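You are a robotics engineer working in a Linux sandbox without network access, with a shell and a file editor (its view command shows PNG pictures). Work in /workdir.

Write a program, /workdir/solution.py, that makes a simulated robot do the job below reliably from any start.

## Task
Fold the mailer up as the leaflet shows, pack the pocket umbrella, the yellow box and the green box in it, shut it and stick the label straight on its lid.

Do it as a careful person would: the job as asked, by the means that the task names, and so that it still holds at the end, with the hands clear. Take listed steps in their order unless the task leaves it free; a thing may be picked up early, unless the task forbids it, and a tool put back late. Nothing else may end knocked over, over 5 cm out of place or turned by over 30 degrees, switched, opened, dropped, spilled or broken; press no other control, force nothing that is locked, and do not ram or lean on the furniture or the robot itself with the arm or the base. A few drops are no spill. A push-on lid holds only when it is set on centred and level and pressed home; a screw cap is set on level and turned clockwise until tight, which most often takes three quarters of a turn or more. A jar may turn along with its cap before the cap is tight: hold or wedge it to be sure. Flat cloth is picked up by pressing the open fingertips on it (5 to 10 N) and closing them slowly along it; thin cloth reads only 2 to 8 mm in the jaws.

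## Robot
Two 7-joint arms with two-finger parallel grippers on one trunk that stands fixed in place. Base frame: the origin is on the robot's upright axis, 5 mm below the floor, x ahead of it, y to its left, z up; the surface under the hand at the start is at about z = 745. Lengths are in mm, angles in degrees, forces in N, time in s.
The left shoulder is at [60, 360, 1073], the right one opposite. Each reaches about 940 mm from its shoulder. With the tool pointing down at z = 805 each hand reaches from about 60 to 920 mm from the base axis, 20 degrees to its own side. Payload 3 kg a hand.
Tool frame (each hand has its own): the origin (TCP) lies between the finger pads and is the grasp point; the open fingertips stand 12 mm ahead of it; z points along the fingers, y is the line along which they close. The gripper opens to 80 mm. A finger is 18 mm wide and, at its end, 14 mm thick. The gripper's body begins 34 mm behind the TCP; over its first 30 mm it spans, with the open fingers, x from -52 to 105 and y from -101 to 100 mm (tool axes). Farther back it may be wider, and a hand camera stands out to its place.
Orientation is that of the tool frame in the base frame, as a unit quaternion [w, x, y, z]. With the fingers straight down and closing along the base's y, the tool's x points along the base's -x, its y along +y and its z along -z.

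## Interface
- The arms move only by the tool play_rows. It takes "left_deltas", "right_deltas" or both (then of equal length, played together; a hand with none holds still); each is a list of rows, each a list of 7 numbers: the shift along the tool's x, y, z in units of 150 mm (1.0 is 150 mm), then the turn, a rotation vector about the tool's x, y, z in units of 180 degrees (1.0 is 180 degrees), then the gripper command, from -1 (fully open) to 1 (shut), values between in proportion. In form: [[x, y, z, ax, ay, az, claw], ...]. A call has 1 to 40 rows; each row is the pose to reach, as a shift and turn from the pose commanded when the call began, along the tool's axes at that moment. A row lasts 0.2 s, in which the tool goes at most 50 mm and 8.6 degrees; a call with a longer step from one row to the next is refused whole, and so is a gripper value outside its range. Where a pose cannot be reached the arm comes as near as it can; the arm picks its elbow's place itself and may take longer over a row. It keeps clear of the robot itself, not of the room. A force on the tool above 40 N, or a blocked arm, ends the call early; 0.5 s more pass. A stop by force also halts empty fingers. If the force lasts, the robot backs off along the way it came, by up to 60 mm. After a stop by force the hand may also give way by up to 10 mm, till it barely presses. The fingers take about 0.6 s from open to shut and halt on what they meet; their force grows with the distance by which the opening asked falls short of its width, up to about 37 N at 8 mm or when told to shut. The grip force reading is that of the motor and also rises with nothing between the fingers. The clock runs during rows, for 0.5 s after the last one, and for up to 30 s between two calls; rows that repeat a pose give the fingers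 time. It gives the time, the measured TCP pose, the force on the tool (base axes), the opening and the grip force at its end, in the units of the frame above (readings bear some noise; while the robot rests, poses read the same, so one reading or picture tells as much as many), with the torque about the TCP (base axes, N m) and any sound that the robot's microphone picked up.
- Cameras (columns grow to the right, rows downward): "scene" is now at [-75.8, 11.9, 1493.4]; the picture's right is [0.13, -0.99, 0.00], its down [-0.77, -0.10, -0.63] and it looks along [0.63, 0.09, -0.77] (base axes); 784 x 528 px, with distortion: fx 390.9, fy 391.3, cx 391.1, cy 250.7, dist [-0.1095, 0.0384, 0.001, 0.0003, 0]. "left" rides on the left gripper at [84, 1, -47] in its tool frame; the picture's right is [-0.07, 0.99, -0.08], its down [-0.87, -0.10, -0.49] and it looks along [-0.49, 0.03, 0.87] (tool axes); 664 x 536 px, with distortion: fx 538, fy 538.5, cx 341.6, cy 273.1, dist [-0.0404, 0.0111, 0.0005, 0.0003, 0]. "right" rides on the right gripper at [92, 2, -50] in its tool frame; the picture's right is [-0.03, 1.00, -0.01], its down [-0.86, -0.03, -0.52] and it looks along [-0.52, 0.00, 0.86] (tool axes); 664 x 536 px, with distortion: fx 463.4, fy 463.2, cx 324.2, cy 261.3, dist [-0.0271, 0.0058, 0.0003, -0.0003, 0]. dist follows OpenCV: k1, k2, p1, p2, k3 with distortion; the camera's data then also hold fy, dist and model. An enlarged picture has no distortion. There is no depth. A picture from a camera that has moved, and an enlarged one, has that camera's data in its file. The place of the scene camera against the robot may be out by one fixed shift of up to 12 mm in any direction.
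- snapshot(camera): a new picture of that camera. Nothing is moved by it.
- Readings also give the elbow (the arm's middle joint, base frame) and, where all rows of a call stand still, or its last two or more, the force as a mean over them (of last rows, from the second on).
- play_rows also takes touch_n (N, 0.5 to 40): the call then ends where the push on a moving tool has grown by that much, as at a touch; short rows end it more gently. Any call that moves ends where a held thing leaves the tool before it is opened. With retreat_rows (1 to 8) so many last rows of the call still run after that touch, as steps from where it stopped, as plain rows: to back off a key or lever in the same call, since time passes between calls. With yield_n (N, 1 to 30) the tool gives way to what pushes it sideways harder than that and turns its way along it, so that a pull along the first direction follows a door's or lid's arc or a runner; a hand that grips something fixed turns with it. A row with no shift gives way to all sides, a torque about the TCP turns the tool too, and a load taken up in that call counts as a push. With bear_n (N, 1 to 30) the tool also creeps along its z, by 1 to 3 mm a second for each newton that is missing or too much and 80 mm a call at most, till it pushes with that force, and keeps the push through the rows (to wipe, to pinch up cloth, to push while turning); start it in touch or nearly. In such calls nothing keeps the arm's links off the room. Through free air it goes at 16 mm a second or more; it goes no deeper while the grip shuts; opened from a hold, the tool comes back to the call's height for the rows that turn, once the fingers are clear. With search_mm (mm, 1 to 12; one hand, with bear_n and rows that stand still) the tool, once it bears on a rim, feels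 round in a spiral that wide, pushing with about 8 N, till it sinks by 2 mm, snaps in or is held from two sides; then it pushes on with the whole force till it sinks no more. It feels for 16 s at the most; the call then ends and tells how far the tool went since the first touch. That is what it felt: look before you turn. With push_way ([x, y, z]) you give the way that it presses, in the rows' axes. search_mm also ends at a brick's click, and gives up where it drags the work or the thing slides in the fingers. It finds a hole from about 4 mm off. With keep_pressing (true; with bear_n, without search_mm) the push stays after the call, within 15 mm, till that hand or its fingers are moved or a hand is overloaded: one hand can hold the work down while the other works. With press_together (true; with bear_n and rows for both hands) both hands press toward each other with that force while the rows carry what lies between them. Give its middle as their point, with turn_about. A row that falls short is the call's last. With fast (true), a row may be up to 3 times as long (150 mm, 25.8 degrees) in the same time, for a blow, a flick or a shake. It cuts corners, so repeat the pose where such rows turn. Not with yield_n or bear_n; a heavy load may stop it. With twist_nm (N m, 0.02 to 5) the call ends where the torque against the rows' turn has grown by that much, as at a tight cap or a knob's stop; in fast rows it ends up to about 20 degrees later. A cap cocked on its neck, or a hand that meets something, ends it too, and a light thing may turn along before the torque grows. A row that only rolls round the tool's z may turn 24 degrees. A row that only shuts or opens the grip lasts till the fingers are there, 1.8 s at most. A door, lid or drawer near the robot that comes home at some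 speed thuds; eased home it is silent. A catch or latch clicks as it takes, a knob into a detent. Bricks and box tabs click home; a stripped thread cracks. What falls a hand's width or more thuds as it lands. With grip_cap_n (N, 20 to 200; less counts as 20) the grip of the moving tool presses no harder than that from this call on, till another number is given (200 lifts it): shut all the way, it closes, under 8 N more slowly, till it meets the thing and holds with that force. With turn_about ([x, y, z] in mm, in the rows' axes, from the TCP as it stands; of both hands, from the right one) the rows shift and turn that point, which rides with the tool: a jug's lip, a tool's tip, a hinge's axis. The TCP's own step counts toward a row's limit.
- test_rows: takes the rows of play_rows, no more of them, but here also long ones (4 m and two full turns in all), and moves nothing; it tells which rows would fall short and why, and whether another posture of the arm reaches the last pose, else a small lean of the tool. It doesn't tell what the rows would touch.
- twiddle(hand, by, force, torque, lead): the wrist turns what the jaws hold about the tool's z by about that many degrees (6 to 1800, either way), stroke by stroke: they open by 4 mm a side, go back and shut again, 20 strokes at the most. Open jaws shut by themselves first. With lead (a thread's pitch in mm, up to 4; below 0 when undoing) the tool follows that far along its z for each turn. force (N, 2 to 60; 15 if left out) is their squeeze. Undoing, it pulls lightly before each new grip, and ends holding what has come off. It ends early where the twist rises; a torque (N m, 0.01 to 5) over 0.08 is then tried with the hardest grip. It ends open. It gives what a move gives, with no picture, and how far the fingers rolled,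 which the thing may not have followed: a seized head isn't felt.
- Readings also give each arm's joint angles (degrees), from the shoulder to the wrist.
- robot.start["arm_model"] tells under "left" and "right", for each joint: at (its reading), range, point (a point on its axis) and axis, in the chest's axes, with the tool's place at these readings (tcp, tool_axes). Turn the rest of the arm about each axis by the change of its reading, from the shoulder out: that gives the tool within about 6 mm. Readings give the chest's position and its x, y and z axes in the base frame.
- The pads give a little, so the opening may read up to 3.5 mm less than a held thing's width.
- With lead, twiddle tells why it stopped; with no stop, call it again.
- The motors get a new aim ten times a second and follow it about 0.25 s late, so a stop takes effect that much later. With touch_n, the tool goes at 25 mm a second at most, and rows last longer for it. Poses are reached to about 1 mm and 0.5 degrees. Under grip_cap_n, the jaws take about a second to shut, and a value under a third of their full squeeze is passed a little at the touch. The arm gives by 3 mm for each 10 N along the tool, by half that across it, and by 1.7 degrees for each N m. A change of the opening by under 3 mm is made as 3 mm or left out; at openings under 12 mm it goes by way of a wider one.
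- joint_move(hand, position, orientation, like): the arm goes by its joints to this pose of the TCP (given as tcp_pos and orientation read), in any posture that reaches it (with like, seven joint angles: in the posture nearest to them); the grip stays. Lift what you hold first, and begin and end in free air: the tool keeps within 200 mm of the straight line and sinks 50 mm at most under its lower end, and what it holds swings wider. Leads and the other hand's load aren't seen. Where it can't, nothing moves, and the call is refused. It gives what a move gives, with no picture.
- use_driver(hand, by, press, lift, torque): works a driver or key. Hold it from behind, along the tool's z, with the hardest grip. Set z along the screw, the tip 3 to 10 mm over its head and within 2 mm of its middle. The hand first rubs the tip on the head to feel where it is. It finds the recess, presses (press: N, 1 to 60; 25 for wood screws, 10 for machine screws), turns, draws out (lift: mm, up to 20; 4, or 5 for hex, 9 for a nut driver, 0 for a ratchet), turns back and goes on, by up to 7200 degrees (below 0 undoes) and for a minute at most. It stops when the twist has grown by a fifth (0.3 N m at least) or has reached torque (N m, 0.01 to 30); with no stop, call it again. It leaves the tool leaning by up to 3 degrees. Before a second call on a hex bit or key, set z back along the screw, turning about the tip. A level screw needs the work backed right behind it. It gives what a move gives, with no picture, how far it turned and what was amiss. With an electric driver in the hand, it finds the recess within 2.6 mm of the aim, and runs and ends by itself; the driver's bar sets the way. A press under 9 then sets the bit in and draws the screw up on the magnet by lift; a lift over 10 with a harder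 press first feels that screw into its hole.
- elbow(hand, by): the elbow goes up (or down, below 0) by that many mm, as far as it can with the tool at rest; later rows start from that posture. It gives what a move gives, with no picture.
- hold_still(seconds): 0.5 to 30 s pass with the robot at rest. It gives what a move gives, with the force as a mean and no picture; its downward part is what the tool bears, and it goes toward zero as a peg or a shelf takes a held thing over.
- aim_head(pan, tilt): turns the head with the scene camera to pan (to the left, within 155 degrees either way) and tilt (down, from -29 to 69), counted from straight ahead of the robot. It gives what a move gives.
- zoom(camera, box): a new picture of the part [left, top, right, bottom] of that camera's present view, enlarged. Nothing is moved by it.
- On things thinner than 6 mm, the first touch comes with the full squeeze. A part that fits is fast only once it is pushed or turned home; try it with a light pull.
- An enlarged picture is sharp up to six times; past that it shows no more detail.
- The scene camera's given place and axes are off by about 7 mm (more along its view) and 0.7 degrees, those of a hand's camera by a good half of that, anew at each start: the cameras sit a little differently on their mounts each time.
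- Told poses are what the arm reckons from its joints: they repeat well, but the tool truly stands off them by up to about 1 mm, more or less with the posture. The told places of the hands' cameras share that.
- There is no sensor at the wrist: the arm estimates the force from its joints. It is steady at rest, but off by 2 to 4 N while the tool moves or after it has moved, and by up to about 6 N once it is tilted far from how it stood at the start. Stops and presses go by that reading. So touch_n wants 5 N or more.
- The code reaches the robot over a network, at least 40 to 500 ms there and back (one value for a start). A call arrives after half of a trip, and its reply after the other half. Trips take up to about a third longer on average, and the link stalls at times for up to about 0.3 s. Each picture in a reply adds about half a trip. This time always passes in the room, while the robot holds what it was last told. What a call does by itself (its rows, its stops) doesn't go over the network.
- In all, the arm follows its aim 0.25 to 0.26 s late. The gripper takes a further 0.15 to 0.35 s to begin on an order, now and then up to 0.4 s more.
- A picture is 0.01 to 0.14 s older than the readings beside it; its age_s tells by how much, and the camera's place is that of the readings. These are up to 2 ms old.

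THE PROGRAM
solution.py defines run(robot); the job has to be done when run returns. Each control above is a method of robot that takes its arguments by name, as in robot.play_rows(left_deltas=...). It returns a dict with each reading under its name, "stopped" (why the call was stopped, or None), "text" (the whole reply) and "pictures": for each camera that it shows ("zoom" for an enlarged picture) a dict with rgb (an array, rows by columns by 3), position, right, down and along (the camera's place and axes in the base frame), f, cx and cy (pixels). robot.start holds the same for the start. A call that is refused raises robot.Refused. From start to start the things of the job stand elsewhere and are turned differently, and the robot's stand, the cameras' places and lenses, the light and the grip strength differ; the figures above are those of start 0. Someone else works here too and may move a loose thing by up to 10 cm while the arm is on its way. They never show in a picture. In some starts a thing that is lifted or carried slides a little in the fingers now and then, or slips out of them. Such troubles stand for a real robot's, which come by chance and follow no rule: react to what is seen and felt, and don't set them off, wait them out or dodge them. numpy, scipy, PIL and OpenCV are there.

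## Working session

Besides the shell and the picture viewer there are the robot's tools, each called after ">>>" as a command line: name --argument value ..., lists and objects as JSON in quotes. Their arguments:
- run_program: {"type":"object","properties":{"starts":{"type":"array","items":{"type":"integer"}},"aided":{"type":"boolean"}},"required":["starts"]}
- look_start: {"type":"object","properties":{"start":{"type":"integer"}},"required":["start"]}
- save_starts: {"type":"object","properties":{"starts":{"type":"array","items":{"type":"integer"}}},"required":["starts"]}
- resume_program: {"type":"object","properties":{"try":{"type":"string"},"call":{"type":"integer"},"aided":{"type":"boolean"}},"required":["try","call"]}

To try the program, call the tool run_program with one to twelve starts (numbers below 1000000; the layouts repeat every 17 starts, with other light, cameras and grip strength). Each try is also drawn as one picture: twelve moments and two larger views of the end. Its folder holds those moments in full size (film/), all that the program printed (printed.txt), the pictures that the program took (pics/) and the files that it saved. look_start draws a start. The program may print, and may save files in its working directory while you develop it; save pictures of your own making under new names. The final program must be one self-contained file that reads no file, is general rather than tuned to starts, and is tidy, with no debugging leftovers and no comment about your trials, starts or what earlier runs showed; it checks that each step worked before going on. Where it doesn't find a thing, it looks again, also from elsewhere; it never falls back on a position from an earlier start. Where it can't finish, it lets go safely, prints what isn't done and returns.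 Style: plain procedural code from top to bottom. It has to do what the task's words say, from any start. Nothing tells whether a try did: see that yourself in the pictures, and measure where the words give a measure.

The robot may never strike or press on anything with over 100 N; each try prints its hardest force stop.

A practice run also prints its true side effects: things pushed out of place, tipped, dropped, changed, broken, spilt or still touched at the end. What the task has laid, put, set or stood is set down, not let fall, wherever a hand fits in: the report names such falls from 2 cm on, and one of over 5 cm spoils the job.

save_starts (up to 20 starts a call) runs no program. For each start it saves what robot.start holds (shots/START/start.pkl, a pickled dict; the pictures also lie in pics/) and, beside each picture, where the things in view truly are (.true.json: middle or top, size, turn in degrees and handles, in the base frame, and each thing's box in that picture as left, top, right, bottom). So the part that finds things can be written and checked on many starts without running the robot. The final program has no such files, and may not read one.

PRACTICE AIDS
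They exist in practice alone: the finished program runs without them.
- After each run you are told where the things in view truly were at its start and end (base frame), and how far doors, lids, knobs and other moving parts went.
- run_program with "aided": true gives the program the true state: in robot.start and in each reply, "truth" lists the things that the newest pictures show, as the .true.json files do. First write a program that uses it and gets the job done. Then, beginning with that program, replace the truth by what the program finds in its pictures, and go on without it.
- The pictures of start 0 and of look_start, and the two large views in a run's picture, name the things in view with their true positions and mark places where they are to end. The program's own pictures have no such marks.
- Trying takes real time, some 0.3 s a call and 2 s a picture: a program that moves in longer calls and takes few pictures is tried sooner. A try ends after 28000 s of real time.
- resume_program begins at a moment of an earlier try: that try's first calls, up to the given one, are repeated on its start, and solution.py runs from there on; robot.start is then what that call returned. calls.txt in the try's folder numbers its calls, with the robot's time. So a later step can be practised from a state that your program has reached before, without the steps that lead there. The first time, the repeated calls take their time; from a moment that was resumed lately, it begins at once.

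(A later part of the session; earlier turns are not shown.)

```bash
cd /workdir && dev/lg | grep -v 'crease_door\|front_wall' | sed 's/feR=89.5 H3R=90.0 H1R=89.5 H2R=89.3//'
```

```text
/workdir/runs/052_start14
 #2 run r e[0.7 0.2] F[2 0 0] g2.8  
 #3 run l e[0.6 0.2] F[ 0  1 -2] g35.8  
 #4 hold_ears l e[0.4 0.2] F[ 0 -1 -1] g0.0  
 #5 hold_ears l e[7.2 1.9] F[ 2  1 15] g0.0  
#7 pic 01straddle b=88.4 f=88.4 beL=85.3 feL=84.7 feR=83.9 H1R=31.4 [([439.0, 91.0, 748.0], -85.0, 0)]
[-102.     0.2   55.6 -139.4  -92.5   56.7]
#11 pic 02free f=88.3 beL=85.4 feL=84.7 feR=83.9 H1R=31.4 [([439.0, 91.0, 748.0], -85.0, 0)]
 #12 roll_side r e[1.  0.3] F[-2 -3 -1] g45.7  
 #13 roll_side r e[1.1 0.5] F[-3 -3 -2] g45.6  
 #14 roll_side r e[3.8 0.2] F[ -1 -10   3] g45.4  
#15 pic 03roll f=88.1 beL=86.7 feL=86.3 feR=90.2 H3R=8.6 H1R=90.5 H2R=50.6 [([440.0, 93.0, 748.0], -84.0, 0)]
 #16 roll_side r e[1.1 0.4] F[-1  1  0] g40.3  
#17 pic 04roll b=88.1 f=88.1 beL=87.0 feL=86.5 feR=89.9 H3R=45.3 H1R=90.4 H2R=99.2 [([440.0, 93.0, 748.0], -84.0, 0)]
 #18 roll_side r e[3.5 0.5] F[-1  6 -1] g28.2  
#19 pic 05roll b=88.1 f=88.1 beL=87.0 feL=86.5 feR=89.5 H3R=62.2 H1R=89.0 H2R=98.0 [([440.0, 92.0, 748.0], -84.0, 0)]
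 #20 lock_side r e[2.7 0.5] F[-2  3 -1] g20.6  
#21 pic 06shut b=88.0 f=87.9 beL=84.2 feL=82.0 feR=89.5 H3R=66.1 H1R=89.0 H2R=95.2 [([440.0, 89.0, 748.0], -84.0, 0)]
 #22 lock_side r e[3.3 0.5] F[0 2 2] g18.2  
#23 pic 07rock b=87.9 f=87.9 beL=84.1 feL=81.9 feR=89.5 H3R=77.9 H1R=88.8 H2R=87.0 [([440.0, 89.0, 748.0], -84.0, 0)]
 #24 lock_side r e[5.2 1.3] F[-4  4  2] g18.7  
#25 pic 08rock b=87.9 f=87.9 beL=84.1 feL=81.8 feR=90.0 H3R=84.3 H1R=90.4 H2R=81.1 [([440.0, 89.0, 748.0], -84.0, 0)]
 #26 lock_side r e[4.5 0.4] F[-4 -5  9] g13.2  
#27 pic 09rock b=88.0 f=87.9 beL=84.1 feL=81.8 feR=89.5 H3R=99.5 H1R=89.3 H2R=73.0 [([440.0, 89.0, 748.0], -84.0, 0)]
 #28 lock_side r e[3.4 0.5] F[-1 -3  3] g9.8  
#29 pic 10rock b=87.6 f=87.8 beL=84.4 feL=82.3 feR=90.0 H3R=106.9 H1R=90.4 H2R=73.2 [([440.0, 89.0, 748.0], -84.0, 0)]
 #30 lock_side r e[8.7 0.4] F[ 0 -8 19] g9.4  ['heard: click, click']
#31 pic 11lock b=87.6 f=87.8 beL=84.4 feL=82.3 feR=89.9 H3R=100.5 H1R=90.4 H2R=79.9 [([440.0, 89.0, 748.0], -84.0, 0)]
 #32 lock_side r e[1.3 0.3] F[ 2 -3 -2] g9.4  
 #33 lock_side r e[0.5 0.4] F[ 1  0 -2] g14.4  
 #34 lock_side r e[9.5 0.6] F[-4 -3 21] g14.9  
#35 pic 12lock b=87.7 f=87.9 beL=84.1 feL=82.5 feR=89.9 H3R=90.1 H1R=90.3 H2R=89.4 [([440.0, 89.0, 748.0], -85.0, 0)]
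 #36 lock_side r e[0.1 0.2] F[ 0  0 -2] g14.4  
 #37 lock_side r e[0.3 0.3] F[ 0  0 -2] g30.4  
 #38 lock_side r e[1.  0.2] F[-1 -2 -2] g30.4  
None
#39 pic 13free f=88.0 beL=84.2 feL=82.8 feR=89.5 H1R=89.5 H2R=89.4 [([440.0, 89.0, 748.0], -84.0, 0)]
 #40 run l e[0.9 0.3] F[1 0 0] g0.0  
#41 pic 14free feL=82.2 feR=89.5 H3R=89.9 H1R=89.5 H2R=89.4 [([439.0, 89.0, 748.0], -84.0, 0)]
#45 pic 15held b=89.1 f=88.1 feR=89.5 H3R=89.9 H1R=89.5 H2R=89.4 [([440.0, 89.0, 748.0], -85.0, 0)]
#52 pic 16door f=88.2 beL=85.9 feL=85.0 H1L=32.7 feR=89.5 H3R=89.9 H1R=89.5 H2R=89.4 [([441.0, 89.0, 749.0], -85.0, 0)]
 #53 roll_side l e[0.5 0.1] F[ 1  0 -2] g46.0  
 #54 roll_side l e[0.7 0.3] F[ 1  0 -2] g45.8  
 #55 roll_side l e[2.3 0.3] F[2 7 3] g45.8  
#56 pic 17roll f=88.3 beL=90.7 feL=90.2 H3L=8.0 H1L=90.5 H2L=51.1 feR=89.5 H3R=89.9 H1R=89.5 H2R=89.4 [([441.0, 85.0, 748.0], -86.0, 0)]
 #57 roll_side l e[1.2 0.1] F[1 0 1] g41.5  
#58 pic 18roll f=88.3 beL=89.9 feL=89.9 H3L=43.0 H1L=90.4 H2L=99.4 feR=89.5 H3R=89.9 H1R=89.5 H2R=89.4 [([440.0, 89.0, 748.0], -85.0, 0)]
 #59 roll_side l e[1.8 0.4] F[ 0 -4  0] g27.4  
#60 pic 19roll f=88.3 beL=89.5 feL=89.5 H3L=61.8 H1L=89.0 H2L=98.3 feR=89.5 H3R=89.9 H1R=89.5 H2R=89.4 [([440.0, 90.0, 749.0], -85.0, 0)]
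 #61 lock_side l e[2.8 0.6] F[ 0 -6  1] g21.1  
#62 pic 20shut f=88.2 beL=89.5 feL=89.5 H3L=67.3 H1L=89.0 H2L=94.3 feR=89.5 H3R=89.9 H1R=89.5 H2R=89.4 [([439.0, 92.0, 749.0], -85.0, 0)]
 #63 lock_side l e[2.1 0.1] F[ 0 -4  0] g18.4  
#64 pic 21rock f=88.1 beL=89.5 feL=89.5 H3L=80.1 H1L=88.8 H2L=85.5 feR=89.5 H3R=89.9 H1R=89.5 H2R=89.4 [([440.0, 90.0, 748.0], -85.0, 0)]
 #65 lock_side l e[3.4 0.7] F[ 0 -2  4] g16.2  
#66 pic 22rock f=88.1 beL=89.9 feL=90.0 H3L=98.0 H1L=90.4 H2L=72.7 feR=89.5 H3R=89.9 H1R=89.5 H2R=89.4 [([440.0, 90.0, 748.0], -85.0, 0)]
 #67 lock_side l e[2.1 0.8] F[-1  0  6] g10.3  
#68 pic 23rock f=88.1 beL=89.6 feL=89.6 H3L=108.7 H1L=89.9 H2L=71.4 feR=89.5 H3R=89.9 H1R=89.5 H2R=89.4 [([440.0, 89.0, 749.0], -85.0, 0)]
 #69 lock_side l e[8.6 0.4] F[-2  3 22] g9.4  ['heard: click, click']
#70 pic 24lock f=88.3 beL=89.6 feL=89.6 H3L=99.1 H1L=89.9 H2L=81.3 feR=89.5 H3R=89.9 H1R=89.5 H2R=89.4 [([440.0, 89.0, 748.0], -85.0, 0)]
 #71 lock_side l e[0.7 0.3] F[ 1  1 -1] g9.4  
 #72 lock_side l e[0.7 0.4] F[ 1  0 -2] g14.4  
 #73 lock_side l e[9.3 0.4] F[-8 -1 25] g14.4  
#74 pic 25lock f=88.6 beL=89.9 feL=89.9 H3L=89.8 H1L=90.4 H2L=90.0 feR=89.5 H3R=89.9 H1R=89.5 H2R=89.4 [([440.0, 89.0, 748.0], -85.0, 0)]
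 #75 lock_side l e[0.7 0.4] F[ 1  1 -1] g14.4  
 #76 lock_side l e[0.7 0.4] F[ 1  1 -1] g30.4  
 #77 lock_side l e[1.1 0.5] F[ 0  1 -1] g30.4  
None
#78 pic 26free b=89.3 f=88.6 feL=89.5 H1L=89.5 H2L=90.0 feR=89.5 H3R=89.9 H1R=89.5 H2R=89.4 [([440.0, 89.0, 748.0], -85.0, 0)]
#82 pic 27free feL=89.5 H3L=89.3 H1L=89.5 H2L=90.0 feR=89.5 H3R=89.9 H1R=89.5 H2R=89.4 [([440.0, 90.0, 748.0], -85.0, 0)]
```

```bash
cd /workdir; ls; ls src dev; cat src/10_core.py
```

```text
__pycache__
dev
pics
runs
shots
solution.py
src
start0
dev:
be-1.npz
be1.npz
dbg.py
e1.py
e10.py
e11.py
e12.py
e13.py
e14.py
e15.py
e16.py
e17.py
e18.py
e19.py
e2.py
e3.py
e4.py
e5.py
e6.py
e7.py
e8.py
e9.py
geo.py
lay.py
lg
lib0.py
log.txt
mk
mont.py
o1
o2
rect.py
t1.py
t2.py
t3.py
t4.py
t5.py
t6.py
t7.py
t8.py

src:
10_core.py
50_fold.py
import cv2
import numpy as np
from numpy.linalg import inv, norm
from scipy.optimize import least_squares
from scipy.spatial.transform import Rotation

X, Y, Z = np.eye(3)
HANDS = ("left", "right")
SIDE = {"left": -1, "right": 1}
OTHER = {"left": "right", "right": "left"}

state = {}


class Trouble(Exception):
    """A step did not work."""


# ---------------------------------------------------------------- poses

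def sin(degrees):
    return np.sin(np.radians(degrees))


def cos(degrees):
    return np.cos(np.radians(degrees))


def wrap(degrees, period=360):
    return (degrees + period / 2) % period - period / 2


def unit(vector):
    return np.asarray(vector, float) / norm(vector)


def heading(vector):
    return np.degrees(np.arctan2(vector[1], vector[0]))


def rot(axis, degrees):
    return Rotation.from_rotvec(unit(axis) * np.radians(degrees)).as_matrix()


def axes(z, x):
    """The rotation with this z axis and the x axis nearest to x."""
    z = unit(z)
    x = unit(x - z * np.dot(x, z))
    return np.column_stack([x, np.cross(z, x), z])


def pose(position, rotation=np.eye(3)):
    result = np.eye(4)
    result[:3, :3], result[:3, 3] = rotation, position
    return result


def about(point, axis, degrees):
    """The motion that turns about a line."""
    turn = rot(axis, degrees)
    return pose(point - turn @ point, turn)


def carry(frame, points):
    return np.asarray(points, float) @ frame[:3, :3].T + frame[:3, 3]


def up(frame, height):
    return pose([0, 0, height]) @ frame


def back(frame, distance):
    """A tool pose drawn back along its fingers."""
    return frame @ pose([0, 0, -distance])


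def tip(rotation, place, y=0, x=0, z=12):
    """The tool pose that puts the tool's point (x, y, z) at a place."""
    return pose(place - rotation @ [x, y, z], rotation)


def between(first, second, part):
    turn = Rotation.from_matrix(first[:3, :3].T @ second[:3, :3]).as_rotvec()
    return pose(first[:3, 3] * (1 - part) + second[:3, 3] * part,
                first[:3, :3] @ Rotation.from_rotvec(turn * part).as_matrix())


def gap(first, second):
    """Distance and angle between two poses."""
    turn = Rotation.from_matrix(first[:3, :3].T @ second[:3, :3])
    return np.array([norm(first[:3, 3] - second[:3, 3]), np.degrees(turn.magnitude())])


# ---------------------------------------------------------------- moving the arms

def reading(hand, name):
    return np.array(state["readings"][f"{hand}_{name}"], float)


def measured(hand):
    w, x, y, z = reading(hand, "orientation")
    return pose(reading(hand, "tcp_pos"), Rotation.from_quat([x, y, z, w]).as_matrix())


def aim(hand):
    """The pose that the hand was last told."""
    return state["aim"][hand]


def begin(robot):
    state.update(robot=robot, clicks=0, readings=robot.hold_still(seconds=0.5))
    state["aim"] = {hand: measured(hand) for hand in HANDS}
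    state["opening"] = {hand: float(reading(hand, "grip_width")) for hand in HANDS}


def spread_rows(paths, step, turn):
    """Cuts the hands' waypoints into rows of (pose, opening) that keep in step."""
    rows = {hand: [(aim(hand), state["opening"][hand])] for hand in paths}
    for index in range(max(map(len, paths.values()))):
        legs = {}
        for hand, path in paths.items():
            goal = path[min(index, len(path) - 1)]
            legs[hand] = rows[hand][-1] + (goal if isinstance(goal, tuple) else (goal, rows[hand][-1][1]))
        count = int(max(max(gap(leg[0], leg[2]) / [step, turn]) for leg in legs.values()) * 0.999) + 1
        for hand, (start, was, goal, opening) in legs.items():
            rows[hand] += [(between(start, goal, part), was + (opening - was) * part)
                           for part in np.arange(1, count + 1) / count]
    return {hand: found[1:] + found[-1:] for hand, found in rows.items()}


def go(paths, step=30, turn=6, **options):
    """Moves hands through waypoints: poses or (pose, opening). Returns why it stopped, or None."""
    paths = {hand: path if isinstance(path, list) else [path] for hand, path in paths.items()}
    rows = spread_rows(paths, step, turn)
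    for first in range(0, len(next(iter(rows.values()))), 40):
        deltas = {}
        for hand in rows:
            part = [(inv(aim(hand)) @ goal, opening) for goal, opening in rows[hand][first:first + 40]]
            deltas[hand + "_deltas"] = [
                np.r_[move[:3, 3] / 150, Rotation.from_matrix(move[:3, :3]).as_rotvec() / np.pi,
                      np.clip(1 - opening / 40, -1, 1)].tolist() for move, opening in part]
        state["readings"] = state["robot"].play_rows(**deltas, **options)
        state["clicks"] += state["readings"]["text"].count("click")
        for hand in rows:
            state["aim"][hand], state["opening"][hand] = rows[hand][first:first + 40][-1]
        stopped = state["readings"]["stopped"]
        if stopped:
            state["aim"] = {hand: measured(hand) for hand in HANDS}
            return stopped
        for hand in rows:
            slack = [5 + 0.5 * norm(reading(hand, "wrist_force")), 4 + 2 * norm(reading(hand, "wrist_torque"))]
            if any(gap(aim(hand), measured(hand)) > slack):
                state["readings"] = state["robot"].hold_still(seconds=0.5)
            if any(gap(aim(hand), measured(hand)) > slack):
                state["aim"][hand] = measured(hand)
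                return "out of reach"
    return None


def jaws(hand, opening, **options):
    wider = opening > state["opening"][hand]
    go({hand: (aim(hand), opening)}, **options)
    if wider:
        state["aim"][hand] = measured(hand)
    return float(reading(hand, "grip_width"))


def swing(hand, goal, like):
    """Takes the arm to a pose by its joints, in the posture nearest to the given one."""
    x, y, z, w = Rotation.from_matrix(goal[:3, :3]).as_quat().tolist()
    state["readings"] = state["robot"].joint_move(
        hand=hand, position=goal[:3, 3].tolist(), orientation=[w, x, y, z], like=[float(angle) for angle in like])
    state["aim"][hand] = measured(hand)


def bear(hand, force):
    """Presses straight down with this force."""
    for attempt in range(4):
        error = reading(hand, "wrist_force") - [0, 0, force]
        if attempt and max(abs(error)) < 3:
            break
        go({hand: pose(np.clip(error * [0.25, 0.25, 0.3], -6, 6)) @ aim(hand)}, step=2)


def settle(hand):
    """A free hand stands where it was told to."""
    state["aim"][hand] = measured(hand)


def move(hand, path, step=30, turn=6, **options):
    stopped = go({hand: path}, step, turn, **options)
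    if stopped:
        raise Trouble(f"the {hand} arm stopped: {stopped}")


def glide(hand, path, step=40):
    """Moves through free air."""
    move(hand, path, step, 8)
    settle(hand)


def leaning(camera, along_x=0, along_y=0):
    """Fingers down, the hand camera toward a heading, the wrist leant toward x and y."""
    lean = np.hypot(along_x, along_y)
    upright = axes(-Z, [cos(camera), sin(camera), 0])
    return rot([-along_y, along_x, 0], lean) @ upright if lean else upright
```

```bash
cd /workdir; cat src/50_fold.py; cat dev/dbg.py; cat dev/mk dev/lg; cat dev/e18.py
```

```text
# ---------------------------------------------------------------- folding the tray

HALF_DEPTH, HALF_WIDTH, WALL = 61.6, 103.3, 58.0


def at(hand, u, v, w, camera=270, out=0, rear=0):
    """A tool pose on the hand's own side of the mailer, given as for the right side."""
    side = SIDE[hand]
    return state["box"] @ pose([side * u, v, w], leaning(270 + side * (camera - 270), side * out, rear))


def stroke(hand, keys):
    """Waypoints from rows of u, v, w, camera, out, rear, opening."""
    return [(at(hand, *key[:6]), key[6]) for key in keys]


def rolled(angle):
    """The bottom panel turned up about the back crease."""
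    return about([0, HALF_DEPTH, 1.5], -X, angle)


def on_front_wall(hand, front, roll=0):
    """The pinch on the front wall, in the mailer's frame."""
    side = SIDE[hand]
    return (rolled(roll) @ about([0, -HALF_DEPTH, 1.5], -X, front)
            @ pose([side * 75, -HALF_DEPTH - 44, 1.5], axes(Y, side * X)))


def raise_walls():
    box = state["box"]
    ramp = rot(-X, 50) @ axes(Y, -X)
    under = [box @ tip(ramp, carry(rolled(angle), [-75, -120.3, 0]), -20, 0, -6) for angle in range(0, 46, 5)]
    holding = [box @ tip(leaning(270, 0, 35), [45, 102, w], 0, -8) for w in (80, 20, -2)]
    forward = box[:3, 1]
    go({"left": [(pose(60 * Z - 50 * forward) @ under[0], 40), pose(-25 * forward) @ under[0]],
        "right": [(holding[0], 80), holding[1]]})
    settle("left")
    settle("right")
    move("right", holding[2], 4)
    bear("right", 14)
    move("left", under, 10)
    move("left", (box @ on_front_wall("left", 0, 50), 10), 6)
    jaws("left", 0)
    move("left", [box @ on_front_wall("left", 0, angle) for angle in range(55, 76, 5)], 15)
    see('roll', box)
    glide("right", [back(aim("right"), 50), at("right", 230, 120, 130, 270, 15, 20), at("right", 300, 60, 150, 240, 25)])
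    move("left", [box @ on_front_wall("left", 0, angle) for angle in range(80, 126, 5)], 15)
    see('roll', box)
    move("left", [box @ on_front_wall("left", max(0, 55 - angle), angle) for angle in range(120, -1, -5)], 20)
    move("left", [box @ on_front_wall("left", angle) for angle in range(60, 91, 5)])


BACK_EAR = [(150, 66, 26, 180, 42, 5, 80), (153, 56, 28, 180, 42, 5, 64), (154, 30, 41, 183, 39, 1, 59),
            (141, 14, 48, 187, 37, -4, 55), (119, 9, 52, 190, 34, -8, 50), (107, 23, 53, 218, 22, -7, 36),
            (89, 44, 52, 245, 9, -6, 22), (75, 58, 49, 265, 0, -5, 14)]
FRONT_EAR = [(140, -128), (146, -94), (137, -71), (112, -57), (89, -57), (75, -64), (64, -75)]


def fold_ears(hand):
    sweep = stroke(hand, BACK_EAR)
    glide(hand, [(at(hand, 250, 66, 110, 180, 42, 5), 80), at(hand, 200, 66, 34, 180, 42, 5)])
    move(hand, sweep[:1], 12)
    move(hand, sweep[1:5], 10)
    move(hand, sweep[5:], 10)
    glide(hand, stroke(hand, [(70, 30, 75, 265, 0, -5, 14), (100, 0, 120, 280, 0, 0, 14), (140, -128, 100, 350, 0, 0, 60)]))
    move(hand, [at(hand, u, v, 44, 350) for u, v in FRONT_EAR], 12)
    glide(hand, [at(hand, 66, -62, 100, 350), at(hand, 150, -62, 130, 330)])


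def tilt_up(holder, angle):
    """The holder's motion that tips the mailer up about the bottom edge on its own side."""
    side = SIDE[holder]
    return state["box"] @ about([side * HALF_WIDTH, 0, 0], side * Y, angle) @ inv(state["box"])


def outer_finger(hand, u, w, lean, opening):
    """The waypoint that puts the front edge of the outer finger's pad at (u, w)."""
    half = opening / 2
    return at(hand, u - half * cos(lean) + 12 * sin(lean), -15, w + half * sin(lean) + 12 * cos(lean), 270, lean), opening


def inner_finger(hand, u, w, lean, opening, thickness=0):
    """The waypoint that puts a front edge of the inner finger at (u, w)."""
    span = opening + thickness
    return outer_finger(hand, u + span * cos(lean), w - span * sin(lean), lean, opening)


def on_door(angle, radius):
    return HALF_WIDTH + radius * cos(angle) + 1.5 * sin(angle), 1.5 + radius * sin(angle) - 1.5 * cos(angle)


def crease_door(hand):
    holder = OTHER[hand]
    level = aim(holder)
    glide(hand, [outer_finger(hand, 255, 90, 45, 80), outer_finger(hand, 250, 20, 45, 80)])
    move(holder, tilt_up(holder, 8) @ level, 10, 2)
    move(hand, outer_finger(hand, 208, 20, 45, 80), 10)
    move(holder, level, 10, 2)
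    move(hand, [outer_finger(hand, *on_door(angle, 104), 45, 80) for angle in range(15, 81, 8)], 12)
    glide(hand, [outer_finger(hand, *on_door(angle, radius), 45, 80) for angle, radius in ((60, 104), (40, 104), (15, 150))])


def take_front_wall(hand):
    grasp = state["box"] @ on_front_wall(hand, 88)
    glide(hand, [at(hand, 240, -30, 160, 290, 25), (at(hand, 85, -HALF_DEPTH, 110, 360), 24)])
    move(hand, [up(grasp, 35), grasp], 15)
    jaws(hand, 0)


def leave_front_wall(hand):
    go({hand: measured(hand)})
    jaws(hand, 24)
    glide(hand, [up(aim(hand), 70), at(hand, 200, -40, 140, 290, 20)])


def hold_ears(hand):
    """Drags the back ear forward with the palm till it lies on both ears, which keeps the two walls up."""
    press = [back(at(hand, 126, v - 58.5, w, 382, -0.37 * lean, 0.93 * lean), -34) for v, w, lean in
             ((43, 77, 0), (43, 65, 1.5), (35, 63, 1.5), (27, 61, 1.5), (17, 58, 1.5), (9, 55, 1.7), (-1, 54, 1.8), (-1, 49.5, 2.5))]
    glide(hand, [(up(press[0], 50), 0), press[0]], 15)
    move(hand, press, 4)
    see('straddle', state["box"]); log(carry(inv(state["box"])@measured(hand),[[0,63,-34],[0,-37,-34]]).ravel())


def on_top(angle, radius):
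    return HALF_WIDTH - radius * sin(angle) + 1.5 * cos(angle), 1.5 + WALL + radius * cos(angle) + 1.5 * sin(angle)


def roll_side(hand):
    """Raises the outer wall and rolls the inner wall over the ears, between the open fingers."""
    box = state["box"]
    glide(hand, [inner_finger(hand, 222, 130, 38, 46, 12), inner_finger(hand, 218, 58, 38, 46, 12)])
    move(hand, [inner_finger(hand, 190, 58, 38, 46, 12)]
         + [inner_finger(hand, *on_door(angle, max(82, 122 - angle / 2)), min(angle, 45), 46, 12) for angle in range(40, 91, 10)], 10)
    move(hand, [inner_finger(hand, *on_top(angle, 25), 45, 46, 12) for angle in (15, 30, 45)]
         + [inner_finger(hand, *on_top(angle, 18), 45, 46) for angle in (60, 72)], 4)
    see('roll', box)
    move(hand, [inner_finger(hand, 71, 68, 40, 46), inner_finger(hand, 60, 52, 25, 52), inner_finger(hand, 60, 34, 10, 48),
                inner_finger(hand, 68, 22, -3, 40)], 5, 3)
    see('roll', box)
    move(hand, [inner_finger(hand, 80, 23, 1, 27), inner_finger(hand, 85, 23, 2, 27)], 3, 2)
    see('roll', box)


def lock_side(hand):
    """Squeezes the rolled wall, and presses it down with the palm, till its tabs click."""
    clicks = state["clicks"]
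    for attempt in range(2):
        jaws(hand, 0, grip_cap_n=20)
        see('shut', state["box"])
        for lean in (5, -3, 6, -4, 7, -4):
            if reading(hand, "grip_width") < 11:
                break
            go({hand: at(hand, 99.5, -15, 33, 270, lean)}, 2, 2)
            see('rock', state["box"])
        go({hand: [at(hand, 99.5, -15, 30), at(hand, 99.5, -15, 19)]}, 2, 2)
        see('lock', state["box"])
        go({hand: at(hand, 99.5, -15, 28)}, 3)
        jaws(hand, 14)
        go({hand: at(hand, 99.5, -15, 17)}, 2)
        see('lock', state["box"])
        go({hand: at(hand, 99.5, -15, 30)}, 5)
        if state["clicks"] > clicks:
            break
    else:
        raise Trouble("the tabs did not click")
    jaws(hand, 30)
    glide(hand, [at(hand, 99, -15, 100), at(hand, 200, -30, 150, 290, 20)])

# ======== debug
import pickle, sys
from PIL import Image
LOG=open('log.txt','w')
def log(*a): LOG.write(' '.join(map(str,a))+'\n'); LOG.flush()
np.set_printoptions(precision=1,suppress=True,linewidth=200)
TRUTH={}; DBG={'n':0,'verbose':True,'k':0}
class Spy:
    def __init__(s,r): s.r=r; s.start=r.start; s.Refused=r.Refused
    def __getattr__(s,n):
        def f(**k):
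            DBG['n']+=1; r=getattr(s.r,n)(**k); note(r); return r
        return f
def note(r):
    for t in r.get('truth') or []: TRUTH[t['name']]=t
_begin=begin
def begin(robot):
    _begin(Spy(robot)); note(robot.start)
    for h in HANDS:
        if reading(h,'finger_force')>8: state['opening'][h]=0
_go=go
def go(paths,*a,**k):
    goal={h:(p[-1] if isinstance(p,list) else p) for h,p in paths.items()}; goal={h:(g[0] if isinstance(g,tuple) else g) for h,g in goal.items()}
    s=_go(paths,*a,**k); r=state['readings']; f=sys._getframe(1)
    while f.f_code.co_name in('move','glide','jaws'): f=f.f_back
    extra=[l[:150] for l in r['text'].split('\n') if not l.startswith(('time_s','left_','right_','left joints','right joints','chest','head','stop'))]
    if (DBG['verbose'] and f.f_code.co_name not in('bear',)) or extra or (s and 'touch_n' not in k):
        log(f" #{DBG['n']} {f.f_code.co_name}",*[f"{h[0]} e{gap(measured(h),goal[h])} F{np.round(reading(h,'wrist_force')).astype(int)} g{r[h+'_grip_width']}"+(str(reading(h,'joint angles').astype(int)) if s else '') for h in paths],(s or '')[:80],extra or '')
    return s
def _proj(c,P):
    P=np.asarray(P,float)-c['position']; z=P@c['along']; x=P@c['right']/z; y=P@c['down']/z
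    if c.get('dist') is not None:
        k1,k2,p1,p2,k3=c['dist']; r2=x*x+y*y; g=1+r2*(k1+r2*(k2+r2*k3)); x,y=x*g,y*g
    return np.array([c['cx']+c['f']*x,c['cy']+c['f']*y])
SHORT={'front wall':'f','back wall':'b','lid':'lid','tuck flap':'flap','front ear':'fe','back ear':'be','outer wall':'H1','wall top':'H2','inner wall':'H3','lid wing':'w'}
def short(n):
    n=n[7:]
    for s in('left ','right '):
        if n.startswith(s): return SHORT.get(n[len(s):],n)+s[0].upper()
    return SHORT.get(n,n)
def see(name,M=None,half=230,cam='scene'):
    R=state['robot']
    if cam=='scene':
        if 'scene' not in DBG: DBG['scene']=R.snapshot(camera='scene')['pictures']['scene']
        c=DBG['scene']; P=M[:3,3]+[0,0,60]; p=_proj(c,P); w=half*c['f']/((P-c['position'])@c['along'])
        r=R.zoom(camera='scene',box=[int(b) for b in(max(0,p[0]-w),max(0,p[1]-w*.67),min(783,p[0]+w),min(527,p[1]+w*.67))])
    else: r=R.snapshot(camera=cam)
    c=list(r['pictures'].values())[0]; DBG['k']+=1; name='%02d%s'%(DBG['k'],name); T=r.get('truth') or []
    log(f"#{DBG['n']} pic",name,' '.join(f"{short(t['name'])}={t['now']:.1f}" for t in sorted(T,key=lambda t:t['name']) if 'now' in t and abs(t['now'])>1.5),[(t['centre'],t['yaw'],t['tilt']) for t in T if t['name']=='mailer'])
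    Image.fromarray(c['rgb']).save(name+'.png'); pickle.dump((c,state['readings'],T),open(name+'.pkl','wb'))
def true_box():
    t=TRUTH['mailer']; return pose([*t['centre'][:2],t['foot_top_z'][0]],rot(Z,t['yaw']))
def ang(n): return TRUTH['mailer '+n]['now']
# ======== experiment
def guard(f):
    def run(robot):
        try: f(robot)
        except Exception as e:
            import traceback; log('EXC',repr(e)[:300],[(t.name,t.lineno) for t in traceback.extract_tb(e.__traceback__)[1:]])
    return run
def angles(name,M):
    R=state['robot']; T={}
    for cam in('left','right','scene'):
        for t in R.snapshot(camera=cam).get('truth') or []: T[t['name']]=t
    log(f"#{DBG['n']} ang",name,' '.join(f"{short(n)}={t['now']:.1f}" for n,t in sorted(T.items()) if 'now' in t and abs(t['now'])>1.5),[(t['centre'],t['yaw'],t['tilt']) for t in T.values() if t['name']=='mailer'])
#!/bin/bash
cd /workdir; cat src/*.py dev/dbg.py dev/$1.py > solution.py; echo "run=guard(run)" >> solution.py; python3 -m py_compile solution.py
#!/bin/bash
d=$(ls -dt /workdir/runs/* | head -1); [ -n "$1" ] && d=$(ls -d /workdir/runs/$1*); echo $d; cut -c1-260 $d/log.txt
def run(robot):
    begin(robot)
    state['box']=M=pose([440,90,747],rot(Z,-85))
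    move('right',M@on_front_wall('right',88.5)); glide('left',up(aim('left'),50))
    hold_ears('left')
    leave_front_wall('right'); see('free',M)
    roll_side('right'); log(lock_side('right')); see('free',M)
    glide('left',[up(aim('left'),70),at('left',230,-30,160,290,25)],15); see('free',M)
    take_front_wall('right'); see('held',M)
    crease_door('left'); see('door',M)
    roll_side('left'); log(lock_side('left')); see('free',M)
    leave_front_wall('right'); see('free',M)
```

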